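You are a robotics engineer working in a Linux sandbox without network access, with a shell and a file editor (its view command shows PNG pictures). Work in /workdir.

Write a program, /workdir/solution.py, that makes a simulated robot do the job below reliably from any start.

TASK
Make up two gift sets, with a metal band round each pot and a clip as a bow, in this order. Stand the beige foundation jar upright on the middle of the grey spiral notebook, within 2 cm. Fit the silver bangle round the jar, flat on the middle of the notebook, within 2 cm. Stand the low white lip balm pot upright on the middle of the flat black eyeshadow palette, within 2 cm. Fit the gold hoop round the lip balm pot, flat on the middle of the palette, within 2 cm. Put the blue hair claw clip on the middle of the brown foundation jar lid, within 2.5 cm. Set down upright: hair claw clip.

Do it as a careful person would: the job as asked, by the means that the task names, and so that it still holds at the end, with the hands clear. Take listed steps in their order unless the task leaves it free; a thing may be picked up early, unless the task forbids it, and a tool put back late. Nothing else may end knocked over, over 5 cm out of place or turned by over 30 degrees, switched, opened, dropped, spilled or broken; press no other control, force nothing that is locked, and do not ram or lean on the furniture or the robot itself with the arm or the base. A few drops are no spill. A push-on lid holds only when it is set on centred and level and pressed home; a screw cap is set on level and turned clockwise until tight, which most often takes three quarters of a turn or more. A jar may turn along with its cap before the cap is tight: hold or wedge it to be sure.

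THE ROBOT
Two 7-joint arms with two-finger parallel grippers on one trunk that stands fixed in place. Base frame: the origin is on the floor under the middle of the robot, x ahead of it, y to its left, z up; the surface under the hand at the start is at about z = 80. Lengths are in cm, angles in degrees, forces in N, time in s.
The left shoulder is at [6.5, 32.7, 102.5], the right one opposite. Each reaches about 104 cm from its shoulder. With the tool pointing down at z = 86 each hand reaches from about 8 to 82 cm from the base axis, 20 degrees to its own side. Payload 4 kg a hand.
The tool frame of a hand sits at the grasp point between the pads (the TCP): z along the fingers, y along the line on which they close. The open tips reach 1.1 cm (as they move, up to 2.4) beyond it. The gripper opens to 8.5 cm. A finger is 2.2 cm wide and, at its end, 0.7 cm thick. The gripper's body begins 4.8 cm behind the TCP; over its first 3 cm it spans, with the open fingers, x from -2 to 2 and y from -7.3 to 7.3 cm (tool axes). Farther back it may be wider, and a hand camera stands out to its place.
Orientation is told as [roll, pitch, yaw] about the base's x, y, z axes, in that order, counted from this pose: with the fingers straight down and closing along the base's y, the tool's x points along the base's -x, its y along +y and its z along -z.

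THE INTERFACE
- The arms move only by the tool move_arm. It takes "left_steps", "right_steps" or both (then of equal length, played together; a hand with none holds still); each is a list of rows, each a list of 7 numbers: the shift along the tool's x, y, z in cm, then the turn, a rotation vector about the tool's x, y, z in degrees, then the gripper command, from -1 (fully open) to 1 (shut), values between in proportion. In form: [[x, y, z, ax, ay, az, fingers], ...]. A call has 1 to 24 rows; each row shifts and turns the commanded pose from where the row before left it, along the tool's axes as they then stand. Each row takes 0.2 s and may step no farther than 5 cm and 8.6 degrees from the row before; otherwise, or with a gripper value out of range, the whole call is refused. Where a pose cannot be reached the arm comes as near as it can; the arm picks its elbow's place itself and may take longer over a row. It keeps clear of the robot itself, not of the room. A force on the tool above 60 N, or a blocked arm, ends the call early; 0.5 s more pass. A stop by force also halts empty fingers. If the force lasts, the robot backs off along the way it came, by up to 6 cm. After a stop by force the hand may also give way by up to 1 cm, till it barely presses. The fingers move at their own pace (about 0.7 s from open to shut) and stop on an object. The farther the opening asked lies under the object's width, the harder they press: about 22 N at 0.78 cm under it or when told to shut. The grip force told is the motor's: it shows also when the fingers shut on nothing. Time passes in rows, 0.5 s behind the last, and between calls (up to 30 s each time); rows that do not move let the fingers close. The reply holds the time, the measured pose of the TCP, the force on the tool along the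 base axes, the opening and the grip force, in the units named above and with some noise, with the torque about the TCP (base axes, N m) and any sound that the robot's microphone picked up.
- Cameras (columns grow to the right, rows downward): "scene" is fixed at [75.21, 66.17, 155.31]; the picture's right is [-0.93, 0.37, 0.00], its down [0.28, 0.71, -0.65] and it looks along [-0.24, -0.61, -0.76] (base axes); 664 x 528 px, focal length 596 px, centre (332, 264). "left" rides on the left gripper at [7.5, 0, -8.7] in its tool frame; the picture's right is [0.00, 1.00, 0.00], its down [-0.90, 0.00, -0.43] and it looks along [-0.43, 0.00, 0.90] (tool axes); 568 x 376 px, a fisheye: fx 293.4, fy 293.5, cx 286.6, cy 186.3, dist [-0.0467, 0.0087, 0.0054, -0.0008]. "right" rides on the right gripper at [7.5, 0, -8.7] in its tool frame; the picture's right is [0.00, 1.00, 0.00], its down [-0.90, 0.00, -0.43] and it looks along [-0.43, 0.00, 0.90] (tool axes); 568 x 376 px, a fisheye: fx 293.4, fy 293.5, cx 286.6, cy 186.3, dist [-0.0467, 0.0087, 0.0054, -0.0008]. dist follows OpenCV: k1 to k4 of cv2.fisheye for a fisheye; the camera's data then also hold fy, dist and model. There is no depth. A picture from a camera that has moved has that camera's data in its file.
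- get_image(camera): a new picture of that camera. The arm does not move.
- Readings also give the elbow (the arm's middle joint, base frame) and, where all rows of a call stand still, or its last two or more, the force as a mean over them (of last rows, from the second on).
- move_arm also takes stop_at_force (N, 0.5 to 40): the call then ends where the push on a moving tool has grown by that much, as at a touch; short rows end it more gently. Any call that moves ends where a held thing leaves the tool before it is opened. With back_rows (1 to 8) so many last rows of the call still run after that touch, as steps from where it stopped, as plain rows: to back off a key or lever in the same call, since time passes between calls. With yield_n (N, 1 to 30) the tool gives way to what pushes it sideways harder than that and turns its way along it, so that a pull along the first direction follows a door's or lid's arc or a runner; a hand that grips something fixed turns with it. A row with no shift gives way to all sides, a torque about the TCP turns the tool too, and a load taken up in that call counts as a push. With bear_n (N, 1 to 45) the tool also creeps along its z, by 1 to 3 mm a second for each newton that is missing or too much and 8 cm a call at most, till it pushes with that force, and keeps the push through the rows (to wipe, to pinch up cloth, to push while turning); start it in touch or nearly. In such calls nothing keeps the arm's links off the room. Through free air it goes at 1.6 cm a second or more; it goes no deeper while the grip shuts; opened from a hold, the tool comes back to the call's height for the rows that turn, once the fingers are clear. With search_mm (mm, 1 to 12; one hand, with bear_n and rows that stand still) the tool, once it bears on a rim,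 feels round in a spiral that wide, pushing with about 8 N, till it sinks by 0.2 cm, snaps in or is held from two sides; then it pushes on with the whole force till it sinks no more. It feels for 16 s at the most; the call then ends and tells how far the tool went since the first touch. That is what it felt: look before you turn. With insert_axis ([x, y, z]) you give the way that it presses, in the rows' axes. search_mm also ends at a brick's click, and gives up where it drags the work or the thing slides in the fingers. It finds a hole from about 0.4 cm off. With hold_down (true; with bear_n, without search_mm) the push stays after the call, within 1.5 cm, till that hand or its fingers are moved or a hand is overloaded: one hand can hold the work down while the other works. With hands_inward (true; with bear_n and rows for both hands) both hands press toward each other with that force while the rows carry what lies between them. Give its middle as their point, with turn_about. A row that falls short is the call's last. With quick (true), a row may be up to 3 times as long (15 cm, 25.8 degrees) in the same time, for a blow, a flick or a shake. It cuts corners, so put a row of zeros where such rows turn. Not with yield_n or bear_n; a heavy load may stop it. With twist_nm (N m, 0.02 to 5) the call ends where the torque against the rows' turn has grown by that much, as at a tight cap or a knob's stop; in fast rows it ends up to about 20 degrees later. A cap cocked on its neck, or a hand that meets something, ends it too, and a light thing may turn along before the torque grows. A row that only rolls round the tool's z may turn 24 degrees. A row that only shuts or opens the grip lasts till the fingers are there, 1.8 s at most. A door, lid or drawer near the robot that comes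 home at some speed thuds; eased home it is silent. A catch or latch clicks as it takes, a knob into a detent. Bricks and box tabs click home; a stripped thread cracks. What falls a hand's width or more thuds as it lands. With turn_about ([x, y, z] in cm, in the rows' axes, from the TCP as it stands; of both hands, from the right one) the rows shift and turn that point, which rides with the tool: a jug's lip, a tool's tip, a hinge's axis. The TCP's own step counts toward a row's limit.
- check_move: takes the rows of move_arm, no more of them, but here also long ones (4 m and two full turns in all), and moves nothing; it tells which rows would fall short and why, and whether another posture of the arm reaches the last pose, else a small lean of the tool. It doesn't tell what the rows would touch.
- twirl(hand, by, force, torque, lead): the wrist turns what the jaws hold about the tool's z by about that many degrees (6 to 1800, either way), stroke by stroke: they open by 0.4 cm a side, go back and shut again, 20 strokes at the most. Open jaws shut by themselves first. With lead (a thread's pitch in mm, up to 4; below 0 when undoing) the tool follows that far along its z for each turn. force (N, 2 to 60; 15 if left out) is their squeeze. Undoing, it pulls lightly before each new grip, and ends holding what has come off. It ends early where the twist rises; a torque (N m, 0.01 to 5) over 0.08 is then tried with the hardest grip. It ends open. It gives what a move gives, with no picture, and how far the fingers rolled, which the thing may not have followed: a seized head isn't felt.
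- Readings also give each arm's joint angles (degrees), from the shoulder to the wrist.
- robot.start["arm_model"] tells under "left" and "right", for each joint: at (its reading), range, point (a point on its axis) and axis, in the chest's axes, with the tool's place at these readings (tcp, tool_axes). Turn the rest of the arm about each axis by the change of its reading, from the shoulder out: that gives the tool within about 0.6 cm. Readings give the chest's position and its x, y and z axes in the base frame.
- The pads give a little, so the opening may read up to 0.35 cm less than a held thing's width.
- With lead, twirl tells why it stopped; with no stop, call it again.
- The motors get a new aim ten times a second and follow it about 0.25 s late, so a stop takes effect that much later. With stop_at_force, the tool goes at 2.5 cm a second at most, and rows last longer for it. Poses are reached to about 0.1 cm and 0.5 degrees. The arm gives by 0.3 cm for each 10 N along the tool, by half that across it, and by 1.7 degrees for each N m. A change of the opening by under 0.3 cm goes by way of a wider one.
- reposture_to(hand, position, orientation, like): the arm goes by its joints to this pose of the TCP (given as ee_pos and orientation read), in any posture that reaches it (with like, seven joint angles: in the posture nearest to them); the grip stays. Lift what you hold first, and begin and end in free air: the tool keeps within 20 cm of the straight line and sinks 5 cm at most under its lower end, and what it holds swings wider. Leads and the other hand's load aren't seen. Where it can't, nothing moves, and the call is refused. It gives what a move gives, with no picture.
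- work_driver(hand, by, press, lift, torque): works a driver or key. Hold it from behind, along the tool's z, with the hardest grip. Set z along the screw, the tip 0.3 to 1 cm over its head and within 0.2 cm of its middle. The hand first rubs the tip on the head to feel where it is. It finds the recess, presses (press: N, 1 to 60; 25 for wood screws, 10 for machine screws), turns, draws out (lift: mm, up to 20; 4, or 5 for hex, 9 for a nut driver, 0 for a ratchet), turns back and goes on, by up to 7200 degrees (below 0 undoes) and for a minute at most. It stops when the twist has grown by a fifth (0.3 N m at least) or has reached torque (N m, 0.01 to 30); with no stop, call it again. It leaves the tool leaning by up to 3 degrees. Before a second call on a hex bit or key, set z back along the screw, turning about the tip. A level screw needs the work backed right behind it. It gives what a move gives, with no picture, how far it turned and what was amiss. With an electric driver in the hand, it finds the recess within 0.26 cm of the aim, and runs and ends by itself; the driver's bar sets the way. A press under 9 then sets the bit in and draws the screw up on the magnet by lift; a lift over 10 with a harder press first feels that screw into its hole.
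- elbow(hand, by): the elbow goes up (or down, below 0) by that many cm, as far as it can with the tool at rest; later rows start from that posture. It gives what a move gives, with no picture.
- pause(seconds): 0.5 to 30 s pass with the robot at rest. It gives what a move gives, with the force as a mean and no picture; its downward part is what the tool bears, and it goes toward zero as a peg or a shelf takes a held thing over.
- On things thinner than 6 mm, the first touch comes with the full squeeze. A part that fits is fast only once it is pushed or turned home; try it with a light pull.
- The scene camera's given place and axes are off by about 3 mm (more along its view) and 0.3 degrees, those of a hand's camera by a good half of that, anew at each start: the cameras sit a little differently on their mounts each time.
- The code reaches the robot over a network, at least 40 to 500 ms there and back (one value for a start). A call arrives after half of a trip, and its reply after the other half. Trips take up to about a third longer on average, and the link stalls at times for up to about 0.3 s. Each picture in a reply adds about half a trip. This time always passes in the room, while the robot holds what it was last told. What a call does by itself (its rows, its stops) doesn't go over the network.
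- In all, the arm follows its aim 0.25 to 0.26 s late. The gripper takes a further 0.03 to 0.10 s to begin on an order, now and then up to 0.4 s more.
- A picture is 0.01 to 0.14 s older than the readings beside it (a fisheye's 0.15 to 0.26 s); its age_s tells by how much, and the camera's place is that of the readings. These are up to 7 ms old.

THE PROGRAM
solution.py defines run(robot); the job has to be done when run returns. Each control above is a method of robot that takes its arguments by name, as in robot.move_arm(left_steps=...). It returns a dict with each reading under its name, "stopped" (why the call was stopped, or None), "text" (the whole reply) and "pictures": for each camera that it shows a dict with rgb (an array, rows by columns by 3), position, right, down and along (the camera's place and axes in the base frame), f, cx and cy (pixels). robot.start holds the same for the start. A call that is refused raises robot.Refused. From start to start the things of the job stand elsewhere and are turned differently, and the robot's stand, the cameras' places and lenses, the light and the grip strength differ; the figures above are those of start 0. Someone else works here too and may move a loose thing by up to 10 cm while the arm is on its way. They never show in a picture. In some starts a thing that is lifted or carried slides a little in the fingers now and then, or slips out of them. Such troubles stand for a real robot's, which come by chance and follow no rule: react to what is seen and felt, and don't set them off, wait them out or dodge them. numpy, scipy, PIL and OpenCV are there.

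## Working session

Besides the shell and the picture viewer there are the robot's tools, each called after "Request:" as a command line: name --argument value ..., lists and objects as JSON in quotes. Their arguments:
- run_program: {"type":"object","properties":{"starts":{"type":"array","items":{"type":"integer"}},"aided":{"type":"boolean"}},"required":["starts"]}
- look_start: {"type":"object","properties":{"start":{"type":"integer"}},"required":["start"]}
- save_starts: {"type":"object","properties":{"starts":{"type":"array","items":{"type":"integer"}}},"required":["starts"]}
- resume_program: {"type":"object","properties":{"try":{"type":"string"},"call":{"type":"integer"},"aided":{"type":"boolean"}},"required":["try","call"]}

Start 0 reads:
t: 0.0
left_ee_pos: [42.54, 33.9, 106.21]
left_orientation: [0.0, -0.1, 0.1]
left_force: [-1.1, 0.0, -0.8]
left_ft_torque: [0.02, 0.02, 0.02]
left_width: 8.5
left_grasp_force: 0.1
left_joint angles: [118.0, -36.7, 80.7, 96.4, 36.2, 90.3, 140.6]
left_elbow: [18.45, 54.23, 136.56]
right_ee_pos: [45.01, -9.44, 108.5]
right_orientation: [0.0, 0.0, 0.0]
right_force: [0.8, -0.8, 0.5]
right_ft_torque: [0.02, 0.01, -0.04]
right_width: 8.52
right_grasp_force: 0.1
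right_joint angles: [16.6, 21.4, -22.1, 74.4, 7.9, 85.7, 142.1]
right_elbow: [20.88, -29.22, 141.62]
chest position: [0.0, -0.01, 102.47]
chest axes: [[1.0, 0.0002, 0.0], [-0.0002, 1.0, 0.0], [0.0, 0.0, 1.0]]
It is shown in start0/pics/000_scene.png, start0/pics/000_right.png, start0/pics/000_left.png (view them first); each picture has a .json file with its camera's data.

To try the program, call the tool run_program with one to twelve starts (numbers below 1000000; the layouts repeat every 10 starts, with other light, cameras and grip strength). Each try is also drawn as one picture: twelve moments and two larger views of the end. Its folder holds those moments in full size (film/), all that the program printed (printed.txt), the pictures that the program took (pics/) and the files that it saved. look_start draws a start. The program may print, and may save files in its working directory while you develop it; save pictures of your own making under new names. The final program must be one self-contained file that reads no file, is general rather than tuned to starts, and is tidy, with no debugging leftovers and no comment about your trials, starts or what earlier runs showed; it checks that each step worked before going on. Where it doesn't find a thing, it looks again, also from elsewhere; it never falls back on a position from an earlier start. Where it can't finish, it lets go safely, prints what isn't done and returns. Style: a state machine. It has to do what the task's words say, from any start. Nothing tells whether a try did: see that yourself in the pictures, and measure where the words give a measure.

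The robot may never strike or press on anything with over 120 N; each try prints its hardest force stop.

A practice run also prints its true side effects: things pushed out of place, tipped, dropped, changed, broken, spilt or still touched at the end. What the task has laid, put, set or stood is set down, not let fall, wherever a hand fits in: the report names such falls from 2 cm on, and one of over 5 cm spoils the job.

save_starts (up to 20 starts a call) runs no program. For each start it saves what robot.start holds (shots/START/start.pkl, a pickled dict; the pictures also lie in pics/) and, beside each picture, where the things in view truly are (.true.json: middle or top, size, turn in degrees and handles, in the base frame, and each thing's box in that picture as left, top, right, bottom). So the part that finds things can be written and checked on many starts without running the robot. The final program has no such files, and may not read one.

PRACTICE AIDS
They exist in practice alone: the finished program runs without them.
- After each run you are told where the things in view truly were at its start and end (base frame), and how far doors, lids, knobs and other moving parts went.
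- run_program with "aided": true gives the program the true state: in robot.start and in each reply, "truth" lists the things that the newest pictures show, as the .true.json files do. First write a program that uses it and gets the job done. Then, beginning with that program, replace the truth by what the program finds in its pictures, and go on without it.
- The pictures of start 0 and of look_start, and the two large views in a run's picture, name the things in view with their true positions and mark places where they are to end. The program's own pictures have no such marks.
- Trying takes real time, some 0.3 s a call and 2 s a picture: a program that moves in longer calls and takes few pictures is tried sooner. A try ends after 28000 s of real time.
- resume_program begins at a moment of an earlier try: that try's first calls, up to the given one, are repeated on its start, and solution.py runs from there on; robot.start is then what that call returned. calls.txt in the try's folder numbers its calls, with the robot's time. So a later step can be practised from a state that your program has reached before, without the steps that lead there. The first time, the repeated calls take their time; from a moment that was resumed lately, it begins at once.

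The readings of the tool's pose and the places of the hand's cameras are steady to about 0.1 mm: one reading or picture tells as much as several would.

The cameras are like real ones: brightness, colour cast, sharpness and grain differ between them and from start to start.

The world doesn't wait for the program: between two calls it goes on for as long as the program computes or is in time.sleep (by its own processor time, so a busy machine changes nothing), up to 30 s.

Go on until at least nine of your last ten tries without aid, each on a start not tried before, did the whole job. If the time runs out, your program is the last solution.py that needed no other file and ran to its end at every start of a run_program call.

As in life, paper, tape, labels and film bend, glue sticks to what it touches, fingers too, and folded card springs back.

```bash
cd /workdir; ls -laR . | head -60; nproc; free -g; python3 -c "import numpy, scipy, cv2, PIL, sys; print(sys.version, numpy.__version__, scipy.__version__, cv2.__version__, PIL.__version__)"
```

```text
.:
total 16
drwxr-xr-x  4 agent agent 4096 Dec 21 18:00 .
drwxr-xr-x 22 root  root  4096 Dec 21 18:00 ..
drwxr-xr-x  2 agent agent 4096 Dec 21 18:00 pics
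drwxr-xr-x  3 agent agent 4096 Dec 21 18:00 start0

./pics:
total 8
drwxr-xr-x 2 agent agent 4096 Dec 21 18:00 .
drwxr-xr-x 4 agent agent 4096 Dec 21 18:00 ..

./start0:
total 12
drwxr-xr-x 3 agent agent 4096 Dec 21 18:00 .
drwxr-xr-x 4 agent agent 4096 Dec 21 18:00 ..
drwxr-xr-x 2 agent agent 4096 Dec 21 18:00 pics

./start0/pics:
total 1104
drwxr-xr-x 2 agent agent   4096 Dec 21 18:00 .
drwxr-xr-x 3 agent agent   4096 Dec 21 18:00 ..
-rw-r--r-- 1 agent agent    269 Jan  1  1970 000_left.json
-rw-r--r-- 1 agent agent 313603 Jan  1  1970 000_left.png
-rw-r--r-- 1 agent agent    272 Jan  1  1970 000_right.json
-rw-r--r-- 1 agent agent 285470 Jan  1  1970 000_right.png
-rw-r--r-- 1 agent agent    192 Jan  1  1970 000_scene.json
-rw-r--r-- 1 agent agent 504867 Jan  1  1970 000_scene.png
2
               total        used        free      shared  buff/cache   available
Mem:               3           0           3           0           0           3
Swap:              0           0           0
3.13.15 (main, Aug  5 2026, 12:25:43) [GCC 15.3.0] 2.3.5 1.16.1 4.12.0 12.3.0
```

View /workdir/start0/pics/000_scene.png

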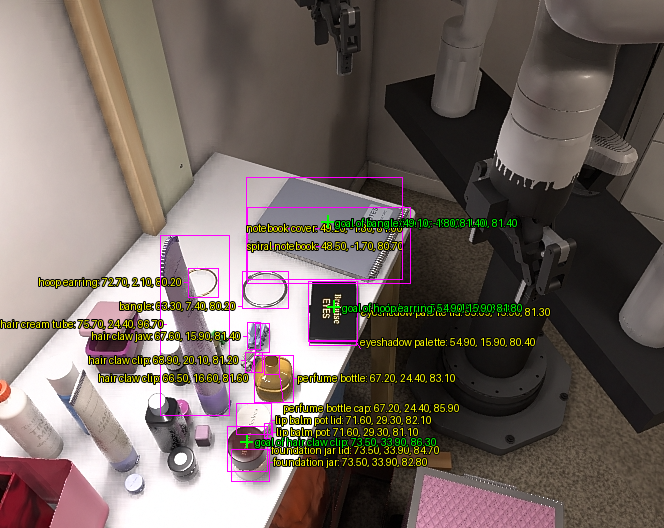

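View /workdir/start0/pics/000_right.png

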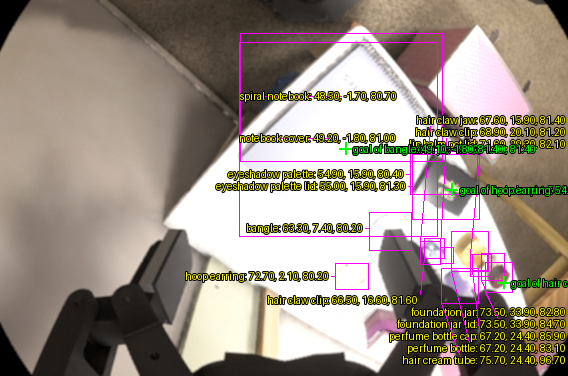

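View /workdir/start0/pics/000_left.png

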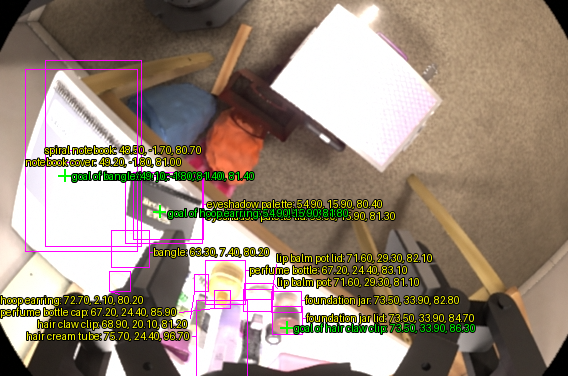

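Request:
save_starts --starts '[0,1,2,3,4,5,6,7,8,9,10,11,12,13,14,15,16,17,18,19]'

```text
shots/0: start.pkl, pics/000_scene.true.json, pics/000_right.true.json, pics/000_left.true.json
shots/1: start.pkl, pics/000_scene.true.json, pics/000_right.true.json, pics/000_left.true.json
shots/2: start.pkl, pics/000_scene.true.json, pics/000_right.true.json, pics/000_left.true.json
shots/3: start.pkl, pics/000_scene.true.json, pics/000_right.true.json, pics/000_left.true.json
shots/4: start.pkl, pics/000_scene.true.json, pics/000_right.true.json, pics/000_left.true.json
shots/5: start.pkl, pics/000_scene.true.json, pics/000_right.true.json, pics/000_left.true.json
shots/6: start.pkl, pics/000_scene.true.json, pics/000_right.true.json, pics/000_left.true.json
shots/7: start.pkl, pics/000_scene.true.json, pics/000_right.true.json, pics/000_left.true.json
shots/8: start.pkl, pics/000_scene.true.json, pics/000_right.true.json, pics/000_left.true.json
shots/9: start.pkl, pics/000_scene.true.json, pics/000_right.true.json, pics/000_left.true.json
shots/10: start.pkl, pics/000_scene.true.json, pics/000_right.true.json, pics/000_left.true.json
shots/11: start.pkl, pics/000_scene.true.json, pics/000_right.true.json, pics/000_left.true.json
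shots/12: start.pkl, pics/000_scene.true.json, pics/000_right.true.json, pics/000_left.true.json
shots/13: start.pkl, pics/000_scene.true.json, pics/000_right.true.json, pics/000_left.true.json
shots/14: start.pkl, pics/000_scene.true.json, pics/000_right.true.json, pics/000_left.true.json
shots/15: start.pkl, pics/000_scene.true.json, pics/000_right.true.json, pics/000_left.true.json
shots/16: start.pkl, pics/000_scene.true.json, pics/000_right.true.json, pics/000_left.true.json
shots/17: start.pkl, pics/000_scene.true.json, pics/000_right.true.json, pics/000_left.true.json
shots/18: start.pkl, pics/000_scene.true.json, pics/000_right.true.json, pics/000_left.true.json
shots/19: start.pkl, pics/000_scene.true.json, pics/000_right.true.json, pics/000_left.true.json
```

```bash
cd /workdir; cat start0/pics/*.json; ls -R shots | head -40
```

```text
{"position": [35.01, 33.93, 114.78], "right": [-0.0015, 1.0, -0.0008], "down": [0.9019, 0.0017, 0.4318], "along": [0.4318, -0.0, -0.9019], "f": 293.4, "cx": 286.6, "cy": 186.3, "fy": 293.5, "dist": [-0.0467, 0.0087, 0.0054, -0.0008], "model": "fisheye", "age_s": 0.236}{"position": [37.43, -9.44, 117.34], "right": [-0.0002, 1.0, -0.0009], "down": [0.9025, 0.0006, 0.4307], "along": [0.4307, -0.0007, -0.9025], "f": 293.4, "cx": 286.6, "cy": 186.3, "fy": 293.5, "dist": [-0.0467, 0.0087, 0.0054, -0.0008], "model": "fisheye", "age_s": 0.221}{"position": [75.21, 66.17, 155.31], "right": [-0.93, 0.3676, 0.0], "down": [0.2791, 0.706, -0.651], "along": [-0.2393, -0.6054, -0.7591], "f": 595.9, "cx": 332.0, "cy": 264.0, "age_s": 0.089}shots:
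0
1
10
11
12
13
14
15
16
17
18
19
2
3
4
5
6
7
8
9

shots/0:
pics
start.pkl

shots/0/pics:
000_left.json
000_left.png
000_left.true.json
000_right.json
000_right.png
000_right.true.json
000_scene.json
000_scene.png
000_scene.true.json

shots/1:
pics
start.pkl
```

```bash
cd /workdir; cat shots/0/pics/000_scene.true.json; echo; python3 -c "
import pickle
d=pickle.load(open('shots/0/start.pkl','rb'))
for k,v in d.items():
    if k=='pictures':
        for c,p in v.items(): print(c,{a:(b if a!='rgb' else b.shape) for a,b in p.items()})
    else: print(k,':',v)
"
```

```text
{"time_s": 0.0, "things": [{"name": "foundation jar", "centre": [73.5, 33.9, 82.8], "size": [4.7, 4.7, 5.6], "yaw": -120.0, "tilt": 0, "foot_top_z": [80.0, 85.6], "box": [231, 449, 269, 481]}, {"name": "spiral notebook", "centre": [48.5, -1.7, 80.7], "size": [18.0, 23.3, 1.4], "yaw": -135.0, "tilt": 0, "foot_top_z": [80.0, 81.4], "box": [247, 207, 410, 283]}, {"name": "bangle", "centre": [63.3, 7.4, 80.2], "size": [7.4, 7.4, 0.5], "yaw": -65.0, "tilt": 0, "foot_top_z": [80.0, 80.5], "box": [242, 271, 288, 308]}, {"name": "lip balm pot", "centre": [71.6, 29.3, 81.1], "size": [4.5, 4.5, 2.2], "yaw": -125.0, "tilt": 0, "foot_top_z": [80.0, 82.2], "box": [264, 423, 272, 438]}, {"name": "eyeshadow palette", "centre": [54.9, 15.9, 80.4], "size": [11.0, 7.0, 0.9], "yaw": 67.0, "tilt": 0, "foot_top_z": [80.0, 80.9], "box": [309, 340, 356, 345]}, {"name": "hoop earring", "centre": [72.7, 2.1, 80.2], "size": [6.0, 6.0, 0.3], "yaw": -64.0, "tilt": 0, "foot_top_z": [80.0, 80.3], "box": [188, 268, 218, 297]}, {"name": "hair claw clip", "centre": [66.5, 16.6, 81.6], "size": [4.1, 1.2, 3.2], "yaw": -125.0, "tilt": 0, "foot_top_z": [80.0, 83.2], "box": [255, 323, 269, 352]}, {"name": "foundation jar lid", "centre": [73.5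, 33.9, 84.7], "size": [4.7, 4.7, 2.6], "yaw": -120.0, "tilt": 0, "foot_top_z": [83.4, 86.0], "box": [227, 426, 267, 471]}, {"name": "notebook cover", "centre": [49.2, -1.8, 81.0], "handles": [[57.0, -9.6, 81.0]], "moves": "turns", "axis": [-0.71, -0.71, 0.0], "pivot": [41.1, 6.3, 80.9], "now": -0.0, "shut_open": [0.0, 180.0], "box": [246, 177, 402, 279]}, {"name": "eyeshadow palette lid", "centre": [55.0, 15.9, 81.3], "handles": [[58.2, 14.5, 81.3]], "moves": "turns", "axis": [-0.39, -0.92, 0.0], "pivot": [51.7, 17.3, 81.0], "now": -0.0, "shut_open": [0.0, 120.0], "box": [308, 281, 357, 341]}, {"name": "perfume bottle cap", "centre": [67.2, 24.4, 85.9], "size": [1.9, 1.9, 1.7], "yaw": -120.0, "tilt": 0, "foot_top_z": [85.1, 86.8], "box": [264, 355, 279, 374]}, {"name": "perfume bottle", "centre": [67.2, 24.4, 83.1], "size": [5.1, 5.1, 6.3], "yaw": -120.0, "tilt": 0, "foot_top_z": [80.0, 86.3], "box": [254, 355, 293, 402]}, {"name": "hair cream tube", "centre": [75.7, 24.4, 96.7], "size": [5.3, 3.9, 32.5], "yaw": -117.0, "tilt": 0, "foot_top_z": [80.4, 112.9], "box": [160, 235, 229, 415]}, {"name": "lip balm pot lid", "centre": [71.6, 29.3, 82.1], "size": [4.5, 4.5, 1.0], "yaw": -125.0, "tilt": 0, "foot_top_z": [81.6, 82.6], "box": [236, 403, 271, 434]}, {"name": "hair claw clip", "centre": [68.9, 20.1, 81.2], "size": [3.1, 0.9, 2.4], "yaw": -147.0, "tilt": 0, "foot_top_z": [80.0, 82.4], "box": [245, 352, 262, 372]}, {"name": "hair claw jaw", "centre": [67.6, 15.9, 81.4], "moves": "turns", "axis": [-0.57, -0.82, 0.0], "pivot": [67.0, 16.2, 82.1], "now": -0.0, "shut_open": [0.0, 50.0], "box": [247, 322, 260, 349]}]}
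stopped : None
text : t: 0.0
left_ee_pos: [42.54, 33.9, 106.21]
left_orientation: [0.0, -0.1, 0.1]
left_force: [-1.1, 0.0, -0.8]
left_ft_torque: [0.02, 0.02, 0.02]
left_width: 8.5
left_grasp_force: 0.1
left_joint angles: [118.0, -36.7, 80.7, 96.4, 36.2, 90.3, 140.6]
left_elbow: [18.45, 54.23, 136.56]
right_ee_pos: [45.01, -9.44, 108.5]
right_orientation: [0.0, 0.0, 0.0]
right_force: [0.8, -0.8, 0.5]
right_ft_torque: [0.02, 0.01, -0.04]
right_width: 8.52
right_grasp_force: 0.1
right_joint angles: [16.6, 21.4, -22.1, 74.4, 7.9, 85.7, 142.1]
right_elbow: [20.88, -29.22, 141.62]
chest position: [0.0, -0.01, 102.47]
chest axes: [[1.0, 0.0002, 0.0], [-0.0002, 1.0, 0.0], [0.0, 0.0, 1.0]]
t : 0.0
left_ee_pos : [42.54, 33.9, 106.21]
left_orientation : [0.0, -0.1, 0.1]
left_force : [-1.1, 0.0, -0.8]
left_ft_torque : [0.02, 0.02, 0.02]
left_width : 8.5
left_grasp_force : 0.1
left_joint angles : [118.0, -36.7, 80.7, 96.4, 36.2, 90.3, 140.6]
left_elbow : [18.45, 54.23, 136.56]
right_ee_pos : [45.01, -9.44, 108.5]
right_orientation : [0.0, 0.0, 0.0]
right_force : [0.8, -0.8, 0.5]
right_ft_torque : [0.02, 0.01, -0.04]
right_width : 8.52
right_grasp_force : 0.1
right_joint angles : [16.6, 21.4, -22.1, 74.4, 7.9, 85.7, 142.1]
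right_elbow : [20.88, -29.22, 141.62]
chest position : [0.0, -0.01, 102.47]
chest axes : [[1.0, 0.0002, 0.0], [-0.0002, 1.0, 0.0], [0.0, 0.0, 1.0]]
scene {'position': array([ 75.21,  66.17, 155.31]), 'right': array([-0.93  ,  0.3676,  0.    ]), 'down': array([ 0.2791,  0.706 , -0.651 ]), 'along': array([-0.2393, -0.6054, -0.7591]), 'f': 595.9, 'cx': 332.0, 'cy': 264.0, 'age_s': 0.089, 'rgb': (528, 664, 3)}
right {'position': array([ 37.43,  -9.44, 117.34]), 'right': array([-2.e-04,  1.e+00, -9.e-04]), 'down': array([9.025e-01, 6.000e-04, 4.307e-01]), 'along': array([ 4.307e-01, -7.000e-04, -9.025e-01]), 'f': 293.4, 'cx': 286.6, 'cy': 186.3, 'fy': 293.5, 'dist': array([-0.0467,  0.0087,  0.0054, -0.0008]), 'model': 'fisheye', 'age_s': 0.221, 'rgb': (376, 568, 3)}
left {'position': array([ 35.01,  33.93, 114.78]), 'right': array([-1.5e-03,  1.0e+00, -8.0e-04]), 'down': array([0.9019, 0.0017, 0.4318]), 'along': array([ 0.4318, -0.    , -0.9019]), 'f': 293.4, 'cx': 286.6, 'cy': 186.3, 'fy': 293.5, 'dist': array([-0.0467,  0.0087,  0.0054, -0.0008]), 'model': 'fisheye', 'age_s': 0.236, 'rgb': (376, 568, 3)}
arm_model : {'left': {'at': [118.02, -36.72, 80.65, 96.45, 36.19, 90.3, 140.57], 'range': [[-175.0, 175.0], [-126.0, 126.0], [-175.0, 175.0], [2.0, 145.0], [-175.0, 175.0], [-117.0, 117.0], [-175.0, 175.0]], 'point': [[6.0, 33.0, -12.84], [6.47, 32.75, 0.0], [12.95, 43.55, 16.86], [18.53, 54.26, 34.1], [34.32, 40.64, 34.61], [42.5, 33.91, 34.68], [42.51, 33.89, 17.94]], 'axis': [[0.0, 0.0, -1.0], [0.8828, -0.4698, 0.0], [0.2809, 0.5278, 0.8016], [0.515, 0.6219, -0.5899], [0.7732, -0.6341, 0.0065], [0.6342, 0.7732, 0.0006], [0.0014, -0.0003, -1.0]], 'slides': [False, False, False, False, False, False, False], 'tcp': [42.53, 33.89, 3.73], 'tool_axes': [[-1.0, -0.0013, -0.0014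], [-0.0013, 1.0, -0.0003], [0.0014, -0.0003, -1.0]]}, 'right': {'at': [16.65, 21.42, -22.06, 74.36, 7.91, 85.71, 142.1], 'range': [[-175.0, 175.0], [-126.0, 126.0], [-175.0, 175.0], [2.0, 145.0], [-175.0, 175.0], [-117.0, 117.0], [-175.0, 175.0]], 'point': [[6.0, -33.0, -12.84], [6.15, -33.52, 0.0], [13.7, -31.93, 19.59], [20.67, -29.22, 39.26], [36.69, -15.95, 37.79], [45.01, -9.45, 36.99], [45.0, -9.43, 20.25]], 'axis': [[0.0, 0.0, 1.0], [-0.2865, 0.9581, 0.0], [-0.3498, -0.1046, -0.931], [-0.6004, 0.7878, 0.1371], [-0.7868, -0.6127, 0.0748], [-0.6144, 0.789, -0.0001], [-0.0001, 0.0001, 1.0]], 'slides': [False, False, False, False, False, False, False], 'tcp': [45.0, -9.43, 6.04], 'tool_axes': [[-1.0, -0.0002, -0.0001], [-0.0002, 1.0, -0.0001], [0.0001, -0.0001, -1.0]]}}
```

```bash
cd /workdir; mkdir -p v; python3 -c "
from PIL import Image
for g in range(3):
    W=Image.new('RGB',(664*2,528*2))
    for i in range(4):
        s=g*4+i
        W.paste(Image.open(f'shots/{s}/pics/000_scene.png'),((i%2)*664,(i//2)*528))
    W.save(f'v/m{g}.png')
"
```

```text
(no output)
```

View /workdir/v/m0.png

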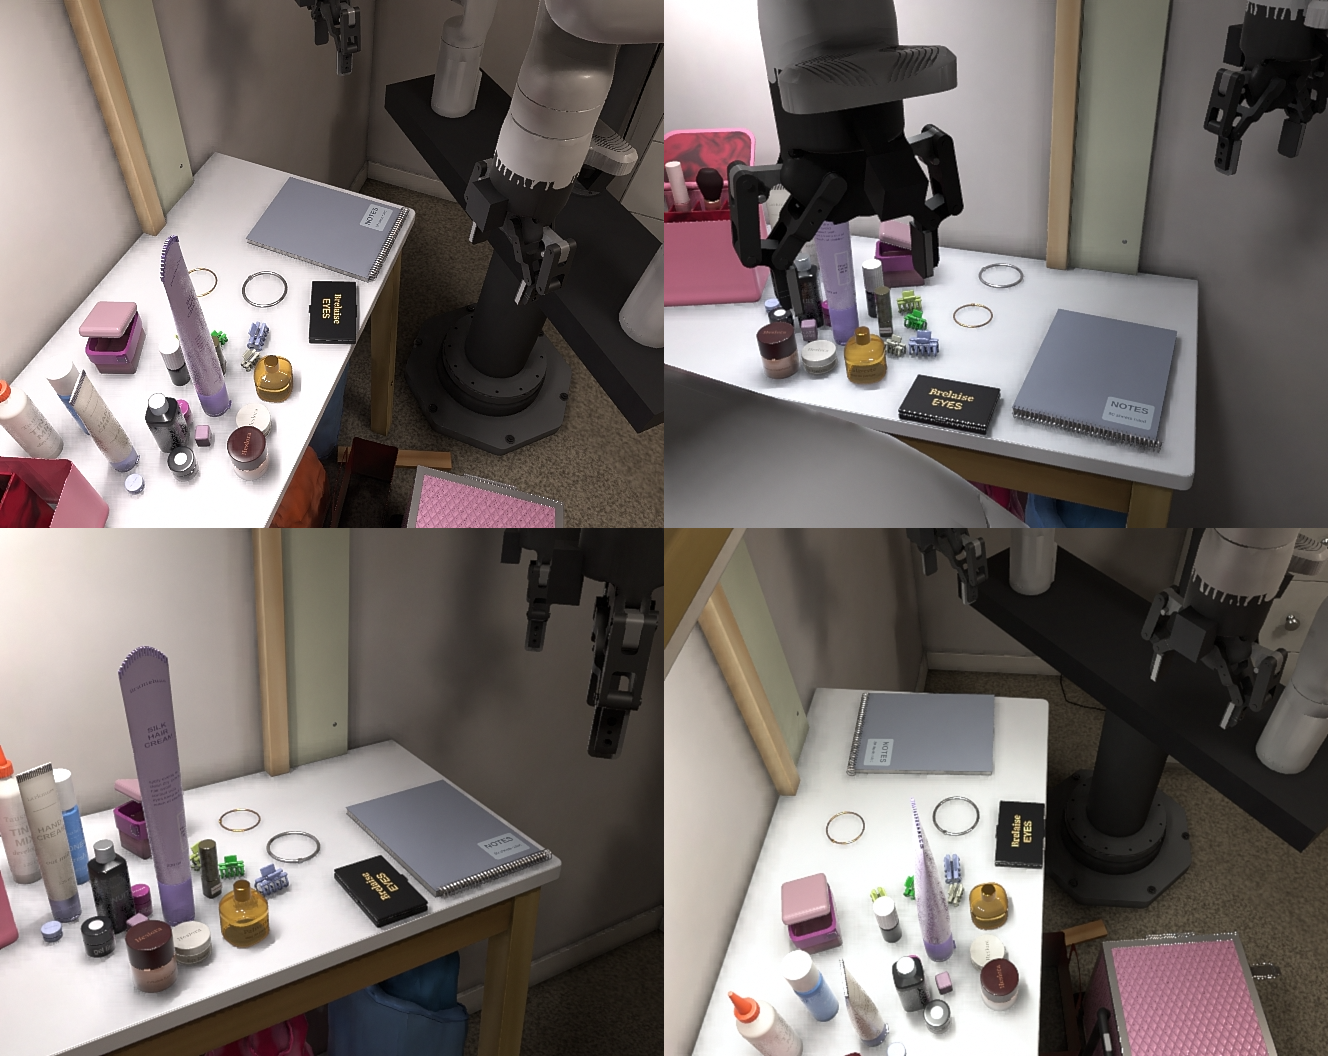

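View /workdir/v/m1.png

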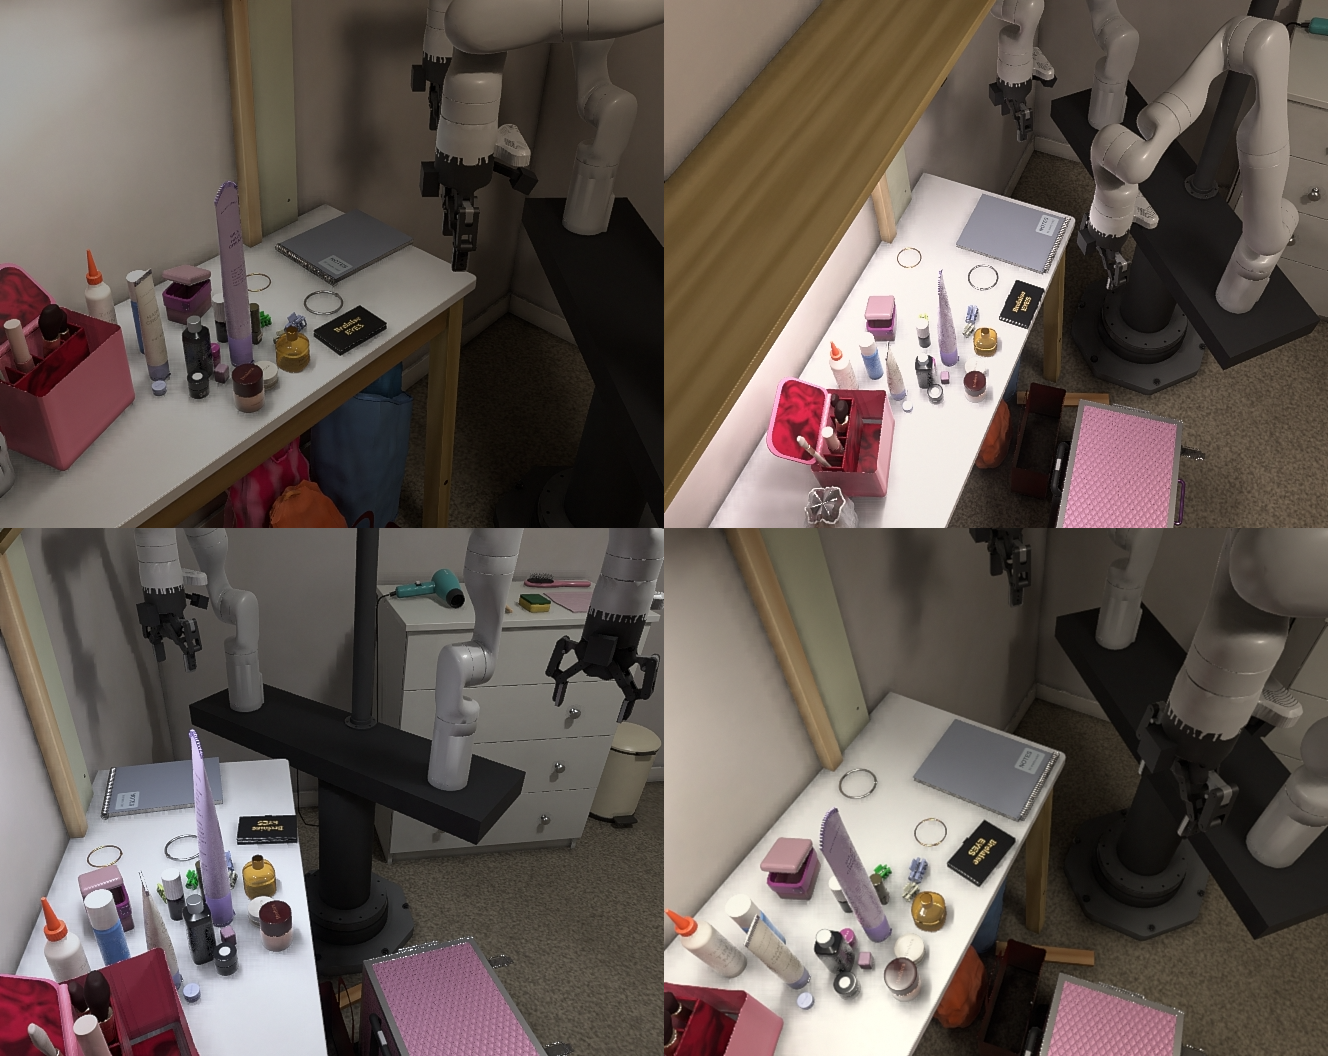

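View /workdir/v/m2.png

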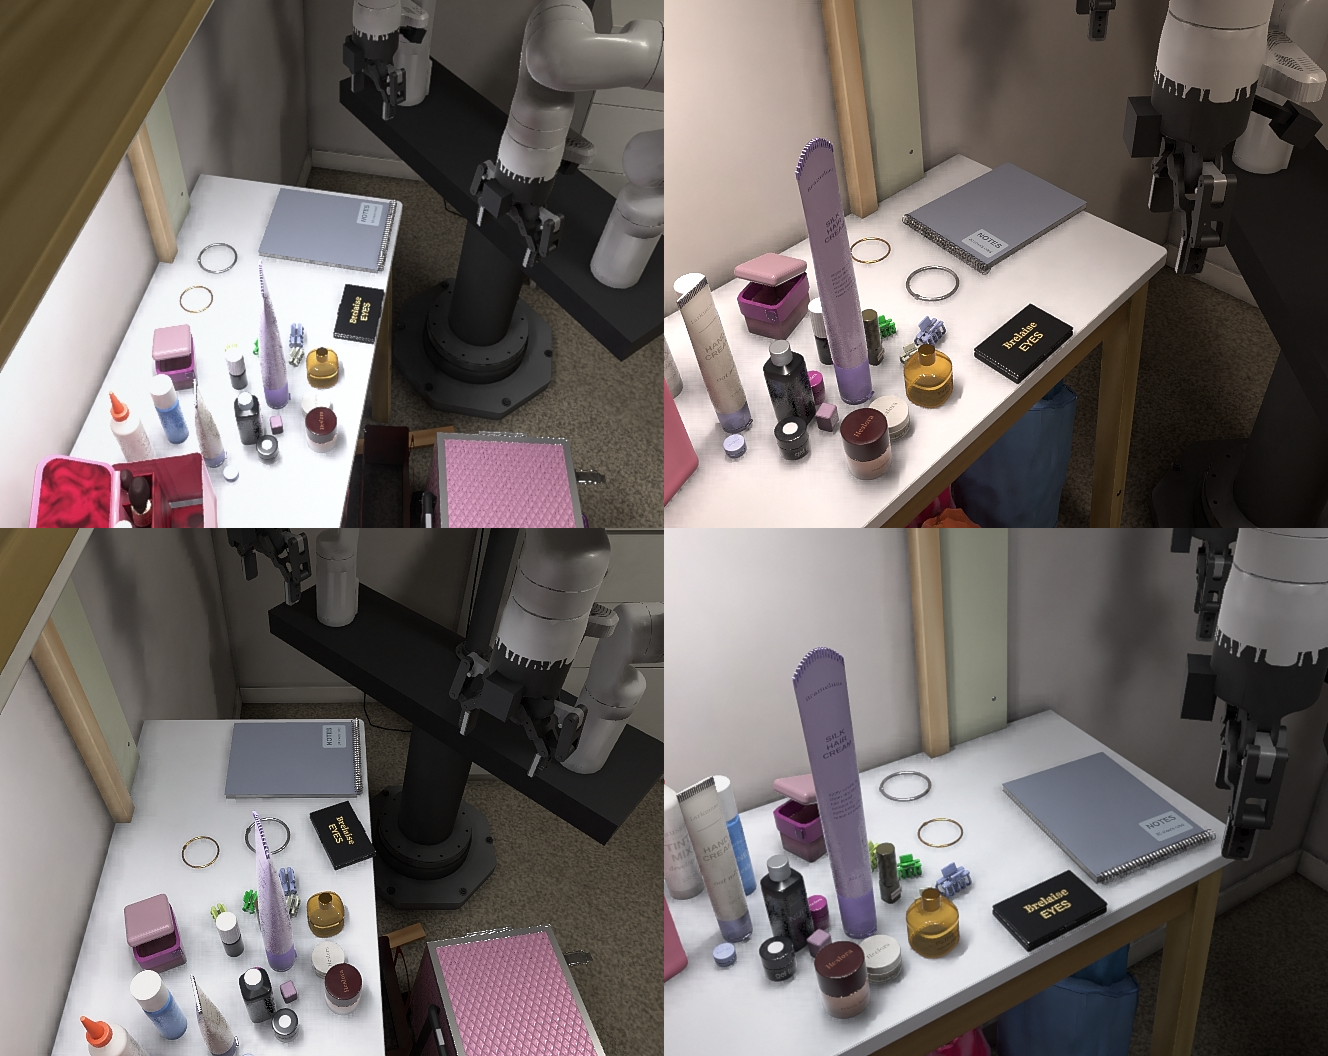

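```bash
cd /workdir; python3 -c "
import json,pickle,glob
for s in range(20):
    T={}
    for c in ['scene','left','right']:
        for t in json.load(open(f'shots/{s}/pics/000_{c}.true.json'))['things']:
            k=t['name']+(' %.1f'%t['size'][0] if 'claw clip' in t['name'] else '')
            T[k]=t
    d=pickle.load(open(f'shots/{s}/start.pkl','rb'))
    print('== start',s,'L',d['left_ee_pos'],d['left_orientation'],'R',d['right_ee_pos'],d['right_orientation'],'scene',d['pictures']['scene']['position'],d['pictures']['scene']['f'],d['pictures']['scene']['rgb'].shape,d['pictures']['left']['rgb'].shape, d['pictures']['left']['f'],d['chest position'])
    if s<11:
      for k in sorted(T):
        t=T[k]
        if 'size' in t and 'lid' not in k and 'cap' not in k: print('   %-22s'%k,t['centre'],t['size'],t['yaw'],t['foot_top_z'])
"
```

```text
== start 0 L [42.54, 33.9, 106.21] [0.0, -0.1, 0.1] R [45.01, -9.44, 108.5] [0.0, 0.0, 0.0] scene [ 75.21  66.17 155.31] 595.9 (528, 664, 3) (376, 568, 3) 293.4 [0.0, -0.01, 102.47]
   bangle                 [63.3, 7.4, 80.2] [7.4, 7.4, 0.5] -65.0 [80.0, 80.5]
   eyeshadow palette      [54.9, 15.9, 80.4] [11.0, 7.0, 0.9] 67.0 [80.0, 80.9]
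   foundation jar         [73.5, 33.9, 82.8] [4.7, 4.7, 5.6] -120.0 [80.0, 85.6]
   hair claw clip 3.1     [68.9, 20.1, 81.2] [3.1, 0.9, 2.4] -147.0 [80.0, 82.4]
   hair claw clip 4.1     [66.5, 16.6, 81.6] [4.1, 1.2, 3.2] -125.0 [80.0, 83.2]
   hair cream tube        [75.7, 24.4, 96.7] [5.3, 3.9, 32.5] -117.0 [80.4, 112.9]
   hoop earring           [72.7, 2.1, 80.2] [6.0, 6.0, 0.3] -64.0 [80.0, 80.3]
   lip balm pot           [71.6, 29.3, 81.1] [4.5, 4.5, 2.2] -125.0 [80.0, 82.2]
   perfume bottle         [67.2, 24.4, 83.1] [5.1, 5.1, 6.3] -120.0 [80.0, 86.3]
   spiral notebook        [48.5, -1.7, 80.7] [18.0, 23.3, 1.4] -135.0 [80.0, 81.4]
== start 1 L [40.28, 36.47, 113.66] [0.0, 0.0, 0.1] R [45.25, -8.25, 111.9] [0.0, 0.0, 0.0] scene [  1.76  48.29 138.15] 682.0 (528, 664, 3) (376, 568, 3) 293.4 [-0.01, 0.02, 102.49]
   bangle                 [82.3, 0.7, 80.2] [7.4, 7.4, 0.5] 25.0 [80.0, 80.5]
   eyeshadow palette      [59.0, 21.6, 80.4] [11.0, 7.0, 0.9] -135.0 [80.0, 80.9]
   foundation jar         [77.0, 37.4, 82.8] [4.7, 4.7, 5.6] -120.0 [80.0, 85.6]
   hair claw clip 4.1     [70.1, 20.2, 81.6] [4.1, 1.2, 3.2] -125.0 [80.0, 83.2]
   hair cream tube        [79.2, 27.9, 96.7] [5.3, 3.9, 32.5] -117.0 [80.4, 112.9]
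   hoop earring           [74.8, 9.9, 80.2] [6.0, 6.0, 0.3] -29.0 [80.0, 80.3]
   lip balm pot           [75.1, 32.8, 81.1] [4.5, 4.5, 2.2] -125.0 [80.0, 82.2]
   perfume bottle         [70.7, 28.0, 83.1] [5.1, 5.1, 6.3] -120.0 [80.0, 86.3]
   spiral notebook        [54.4, 1.8, 80.7] [18.0, 23.3, 1.4] -139.0 [80.0, 81.4]
== start 2 L [37.77, 26.17, 113.39] [0.0, 0.0, 0.0] R [43.78, -14.08, 107.06] [0.0, 0.0, 0.0] scene [ 43.33  79.07 135.54] 725.3 (528, 664, 3) (376, 568, 3) 293.4 [0.0, -0.0, 102.47]
   bangle                 [71.0, 3.4, 80.2] [7.4, 7.4, 0.5] 124.0 [80.0, 80.5]
   eyeshadow palette      [57.6, 9.8, 80.4] [11.0, 7.0, 0.9] -46.0 [80.0, 80.9]
   foundation jar         [77.0, 30.3, 82.8] [4.7, 4.7, 5.6] -120.0 [80.0, 85.6]
   hair claw clip 4.1     [70.1, 13.1, 81.6] [4.1, 1.2, 3.2] -125.0 [80.0, 83.2]
   hoop earring           [80.5, -0.9, 80.2] [6.0, 6.0, 0.3] 22.0 [80.0, 80.3]
   lip balm pot           [75.1, 25.7, 81.1] [4.5, 4.5, 2.2] -125.0 [80.0, 82.2]
   spiral notebook        [52.0, -5.2, 80.7] [18.0, 23.3, 1.4] -135.0 [80.0, 81.4]
== start 3 L [44.23, 31.61, 112.99] [0.0, -0.1, 0.1] R [44.79, -10.31, 104.59] [0.0, 0.0, 0.0] scene [ 91.85  54.31 160.81] 634.7 (528, 664, 3) (376, 568, 3) 293.4 [0.0, -0.01, 102.48]
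   bangle                 [60.5, 8.9, 80.2] [7.4, 7.4, 0.5] 22.0 [80.0, 80.5]
   eyeshadow palette      [55.5, 18.0, 80.4] [11.0, 7.0, 0.9] -135.0 [80.0, 80.9]
   foundation jar         [73.5, 33.9, 82.8] [4.7, 4.7, 5.6] -120.0 [80.0, 85.6]
   hair claw clip 3.1     [68.9, 20.0, 81.2] [3.1, 0.9, 2.4] -147.0 [80.0, 82.4]
   hair claw clip 4.1     [66.6, 16.6, 81.6] [4.1, 1.2, 3.2] -125.0 [80.0, 83.2]
   hair cream tube        [75.7, 24.4, 96.7] [5.3, 3.9, 32.5] -117.0 [80.4, 112.9]
   hoop earring           [74.5, -0.4, 80.2] [6.0, 6.0, 0.3] 15.0 [80.0, 80.3]
   lip balm pot           [71.6, 29.3, 81.1] [4.5, 4.5, 2.2] -125.0 [80.0, 82.2]
   perfume bottle         [67.2, 24.4, 83.1] [5.1, 5.1, 6.3] -120.0 [80.0, 86.3]
   spiral notebook        [54.3, -7.5, 80.7] [18.0, 23.3, 1.4] 48.0 [80.0, 81.4]
== start 4 L [47.38, 26.65, 106.11] [0.0, 0.0, 0.0] R [45.34, -7.47, 107.81] [0.0, 0.0, 0.0] scene [ 64.95 111.42 159.12] 725.3 (528, 664, 3) (376, 568, 3) 293.4 [-0.0, -0.01, 102.49]
   bangle                 [65.8, 5.0, 80.2] [7.4, 7.4, 0.5] -135.0 [80.0, 80.5]
   eyeshadow palette      [61.1, 13.4, 80.4] [11.0, 7.0, 0.9] -139.0 [80.0, 80.9]
   foundation jar         [77.0, 30.3, 82.8] [4.7, 4.7, 5.6] -120.0 [80.0, 85.6]
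   hair claw clip 3.1     [72.4, 16.5, 81.2] [3.1, 0.9, 2.4] -147.0 [80.0, 82.4]
   hair claw clip 4.1     [70.1, 13.1, 81.6] [4.1, 1.2, 3.2] -125.0 [80.0, 83.2]
   hair cream tube        [79.2, 20.8, 96.7] [5.3, 3.9, 32.5] -117.0 [80.4, 112.9]
   hoop earring           [78.7, -1.8, 80.2] [6.0, 6.0, 0.3] -32.0 [80.0, 80.3]
   lip balm pot           [75.1, 25.7, 81.1] [4.5, 4.5, 2.2] -125.0 [80.0, 82.2]
   perfume bottle         [70.7, 20.9, 83.1] [5.1, 5.1, 6.3] -120.0 [80.0, 86.3]
   spiral notebook        [61.4, -14.3, 80.7] [18.0, 23.3, 1.4] 132.0 [80.0, 81.4]
== start 5 L [45.04, 30.43, 106.27] [0.0, 0.0, 0.0] R [44.25, -12.54, 105.54] [0.0, 0.0, 0.0] scene [ 95.08  95.8  221.23] 725.3 (528, 664, 3) (376, 568, 3) 293.4 [-0.0, 0.01, 102.49]
   bangle                 [60.6, 7.4, 80.2] [7.4, 7.4, 0.5] 61.0 [80.0, 80.5]
   eyeshadow palette      [55.5, 18.0, 80.4] [11.0, 7.0, 0.9] -135.0 [80.0, 80.9]
   foundation jar         [73.5, 33.9, 82.8] [4.7, 4.7, 5.6] -120.0 [80.0, 85.6]
   hair claw clip 3.1     [68.9, 20.0, 81.2] [3.1, 0.9, 2.4] -147.0 [80.0, 82.4]
   hair claw clip 4.1     [66.6, 16.6, 81.6] [4.1, 1.2, 3.2] -125.0 [80.0, 83.2]
   hair cream tube        [75.7, 24.4, 96.7] [5.3, 3.9, 32.5] -117.0 [80.4, 112.9]
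   hoop earring           [74.6, -4.9, 80.2] [6.0, 6.0, 0.3] -166.0 [80.0, 80.3]
   lip balm pot           [71.6, 29.3, 81.1] [4.5, 4.5, 2.2] -125.0 [80.0, 82.2]
   perfume bottle         [67.2, 24.4, 83.1] [5.1, 5.1, 6.3] -120.0 [80.0, 86.3]
   spiral notebook        [48.5, -1.7, 80.7] [18.0, 23.3, 1.4] -135.0 [80.0, 81.4]
== start 6 L [24.52, 62.23, 108.57] [0.0, 0.0, 0.0] R [44.6, -11.11, 104.44] [0.0, 0.0, 0.0] scene [110.4   78.1  144.82] 556.8 (528, 664, 3) (376, 568, 3) 293.4 [0.01, -0.0, 102.49]
   bangle                 [64.3, 10.0, 80.2] [7.4, 7.4, 0.5] -8.0 [80.0, 80.5]
   eyeshadow palette      [51.8, 18.7, 80.4] [11.0, 7.0, 0.9] -49.0 [80.0, 80.9]
   foundation jar         [69.9, 37.4, 82.8] [4.7, 4.7, 5.6] -120.0 [80.0, 85.6]
   hair claw clip 4.1     [63.0, 20.1, 81.6] [4.1, 1.2, 3.2] -125.0 [80.0, 83.2]
   hoop earring           [74.5, 0.6, 80.2] [6.0, 6.0, 0.3] 141.0 [80.0, 80.3]
   lip balm pot           [68.0, 32.8, 81.1] [4.5, 4.5, 2.2] -125.0 [80.0, 82.2]
   spiral notebook        [54.1, -8.6, 80.7] [18.0, 23.3, 1.4] 50.0 [80.0, 81.4]
== start 7 L [40.76, 36.0, 110.2] [0.0, -0.1, 0.1] R [45.23, -8.26, 112.49] [0.0, 0.0, 0.0] scene [ 72.27  63.51 160.36] 526.6 (528, 664, 3) (376, 568, 3) 293.4 [-0.01, 0.0, 102.48]
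   bangle                 [76.9, -2.6, 80.2] [7.4, 7.4, 0.5] 167.0 [80.0, 80.5]
   eyeshadow palette      [59.3, 19.8, 80.4] [11.0, 7.0, 0.9] 35.0 [80.0, 80.9]
   foundation jar         [77.0, 37.4, 82.8] [4.7, 4.7, 5.6] -120.0 [80.0, 85.6]
   hair claw clip 3.1     [72.4, 23.6, 81.2] [3.1, 0.9, 2.4] -147.0 [80.0, 82.4]
   hair claw clip 4.1     [70.1, 20.1, 81.6] [4.1, 1.2, 3.2] -125.0 [80.0, 83.2]
   hair cream tube        [79.2, 27.9, 96.7] [5.3, 3.9, 32.5] -117.0 [80.4, 112.9]
   hoop earring           [66.5, 12.5, 80.2] [6.0, 6.0, 0.3] 96.0 [80.0, 80.3]
   lip balm pot           [75.1, 32.8, 81.1] [4.5, 4.5, 2.2] -125.0 [80.0, 82.2]
   perfume bottle         [70.7, 28.0, 83.1] [5.1, 5.1, 6.3] -120.0 [80.0, 86.3]
   spiral notebook        [52.0, 1.9, 80.7] [18.0, 23.3, 1.4] -135.0 [80.0, 81.4]
== start 8 L [42.34, 34.15, 106.78] [0.0, -0.1, 0.1] R [37.32, -4.7, 103.87] [0.0, 0.0, 0.0] scene [ 99.51  77.05 181.67] 725.3 (528, 664, 3) (376, 568, 3) 293.4 [0.0, 0.01, 102.51]
   bangle                 [69.7, -7.1, 80.2] [7.4, 7.4, 0.5] -26.0 [80.0, 80.5]
   eyeshadow palette      [55.5, 18.0, 80.4] [11.0, 7.0, 0.9] -135.0 [80.0, 80.9]
   foundation jar         [73.5, 33.9, 82.8] [4.7, 4.7, 5.6] -120.0 [80.0, 85.6]
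   hair claw clip 3.1     [68.9, 20.1, 81.2] [3.1, 0.9, 2.4] -147.0 [80.0, 82.4]
   hair claw clip 4.1     [66.5, 16.6, 81.6] [4.1, 1.2, 3.2] -125.0 [80.0, 83.2]
   hair cream tube        [75.7, 24.4, 96.7] [5.3, 3.9, 32.5] -117.0 [80.4, 112.9]
   hoop earring           [77.3, -0.8, 80.2] [6.0, 6.0, 0.3] -175.0 [80.0, 80.3]
   lip balm pot           [71.6, 29.3, 81.1] [4.5, 4.5, 2.2] -125.0 [80.0, 82.2]
   perfume bottle         [67.2, 24.4, 83.1] [5.1, 5.1, 6.3] -120.0 [80.0, 86.3]
   spiral notebook        [48.5, -1.7, 80.7] [18.0, 23.3, 1.4] -135.0 [80.0, 81.4]
== start 9 L [44.46, 31.27, 106.84] [0.0, -0.1, 0.0] R [45.18, -8.55, 111.01] [0.0, 0.0, 0.0] scene [ 63.9   80.95 144.28] 725.3 (528, 664, 3) (376, 568, 3) 293.4 [-0.0, -0.0, 102.47]
   bangle                 [66.7, 5.4, 80.2] [7.4, 7.4, 0.5] 53.0 [80.0, 80.5]
   eyeshadow palette      [55.5, 18.0, 80.4] [11.0, 7.0, 0.9] -135.0 [80.0, 80.9]
   foundation jar         [73.5, 33.9, 82.8] [4.7, 4.7, 5.6] -120.0 [80.0, 85.6]
   hair claw clip 3.1     [68.9, 20.0, 81.2] [3.1, 0.9, 2.4] -147.0 [80.0, 82.4]
   hair claw clip 4.1     [66.6, 16.6, 81.6] [4.1, 1.2, 3.2] -125.0 [80.0, 83.2]
   hair cream tube        [75.7, 24.4, 96.7] [5.3, 3.9, 32.5] -117.0 [80.4, 112.9]
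   hoop earring           [75.6, -2.6, 80.2] [6.0, 6.0, 0.3] 5.0 [80.0, 80.3]
   lip balm pot           [71.6, 29.3, 81.1] [4.5, 4.5, 2.2] -125.0 [80.0, 82.2]
   perfume bottle         [67.2, 24.4, 83.1] [5.1, 5.1, 6.3] -120.0 [80.0, 86.3]
   spiral notebook        [56.8, -9.9, 80.7] [18.0, 23.3, 1.4] 131.0 [80.0, 81.4]
== start 10 L [47.25, 33.41, 108.73] [0.0, -0.1, 0.1] R [45.2, -8.38, 110.39] [0.0, 0.0, 0.0] scene [ 93.58  51.31 156.66] 574.7 (528, 664, 3) (376, 568, 3) 293.4 [0.0, 0.01, 102.5]
   bangle                 [63.3, 7.4, 80.2] [7.4, 7.4, 0.5] -65.0 [80.0, 80.5]
   eyeshadow palette      [54.9, 15.9, 80.4] [11.0, 7.0, 0.9] 67.0 [80.0, 80.9]
   foundation jar         [73.5, 33.9, 82.8] [4.7, 4.7, 5.6] -120.0 [80.0, 85.6]
   hair claw clip 3.1     [68.9, 20.0, 81.2] [3.1, 0.9, 2.4] -147.0 [80.0, 82.4]
   hair claw clip 4.1     [66.6, 16.6, 81.6] [4.1, 1.2, 3.2] -125.0 [80.0, 83.2]
   hair cream tube        [75.7, 24.4, 96.7] [5.3, 3.9, 32.5] -117.0 [80.4, 112.9]
   hoop earring           [72.7, 2.1, 80.2] [6.0, 6.0, 0.3] -64.0 [80.0, 80.3]
   lip balm pot           [71.6, 29.3, 81.1] [4.5, 4.5, 2.2] -125.0 [80.0, 82.2]
   perfume bottle         [67.2, 24.4, 83.1] [5.1, 5.1, 6.3] -120.0 [80.0, 86.3]
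   spiral notebook        [48.5, -1.7, 80.7] [18.0, 23.3, 1.4] -135.0 [80.0, 81.4]
== start 11 L [44.08, 31.83, 104.16] [0.0, -0.1, 0.1] R [44.77, -10.5, 103.4] [0.0, 0.0, 0.0] scene [ 52.92  79.82 138.09] 722.8 (528, 664, 3) (376, 568, 3) 293.4 [0.0, -0.01, 102.48]
== start 12 L [50.11, 37.67, 103.49] [0.0, 0.0, 0.0] R [45.08, -9.02, 109.92] [0.0, 0.0, 0.0] scene [ 66.67  68.11 152.62] 667.9 (528, 664, 3) (376, 568, 3) 293.4 [-0.0, 0.01, 102.47]
== start 13 L [45.38, 29.87, 108.39] [0.0, 0.0, 0.0] R [45.37, -7.52, 106.67] [0.0, 0.0, 0.0] scene [  2.32  50.2  143.03] 725.3 (528, 664, 3) (376, 568, 3) 293.4 [0.0, -0.01, 102.48]
== start 14 L [39.7, 23.24, 113.18] [0.0, -0.1, 0.0] R [45.12, -8.8, 112.72] [0.0, 0.0, 0.0] scene [117.84  84.98 173.74] 725.3 (528, 664, 3) (376, 568, 3) 293.4 [-0.01, -0.0, 102.47]
== start 15 L [43.34, 32.78, 107.75] [0.1, 0.0, 0.0] R [45.09, -8.99, 110.95] [0.0, 0.0, 0.0] scene [ 97.72  54.12 151.74] 576.8 (528, 664, 3) (376, 568, 3) 293.4 [0.0, -0.0, 102.48]
== start 16 L [37.16, 27.1, 113.08] [0.0, 0.0, 0.0] R [37.41, -3.99, 103.28] [0.0, 0.0, 0.0] scene [ 93.15  68.16 150.  ] 685.7 (528, 664, 3) (376, 568, 3) 293.4 [0.0, 0.01, 102.48]
== start 17 L [49.63, 38.33, 103.95] [0.0, -0.1, 0.0] R [37.46, -3.31, 111.43] [0.0, 0.0, 0.0] scene [ 65.3   72.21 149.91] 637.6 (528, 664, 3) (376, 568, 3) 293.4 [0.02, 0.01, 102.48]
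== start 18 L [25.64, 61.53, 109.45] [0.0, 0.0, 0.0] R [44.04, -13.22, 104.34] [0.0, 0.0, 0.0] scene [ 93.55  71.3  160.3 ] 503.8 (528, 664, 3) (376, 568, 3) 293.4 [-0.0, 0.01, 102.48]
== start 19 L [44.3, 31.53, 109.2] [0.0, -0.1, 0.1] R [44.43, -11.74, 105.9] [0.0, 0.0, 0.0] scene [ 85.05  67.97 154.29] 638.6 (528, 664, 3) (376, 568, 3) 293.4 [-0.01, 0.01, 102.48]
```

```bash
cd /workdir; python3 -c "
from PIL import Image
im=Image.open('shots/11/pics/000_scene.png').crop((60,220,360,510)).resize((1200,1160),Image.LANCZOS); im.save('v/z0.png')
im=Image.open('shots/1/pics/000_scene.png').crop((60,220,360,440)).resize((1200,880),Image.LANCZOS); im.save('v/z1.png')
W=Image.new('RGB',(568*3,376*4))
for i in range(6):
    W.paste(Image.open(f'shots/{i}/pics/000_left.png'),((i%3)*568,(i//3)*752))
    W.paste(Image.open(f'shots/{i}/pics/000_right.png'),((i%3)*568,(i//3)*752+376))
W.save('v/h0.png')
"
```

```text
(no output)
```

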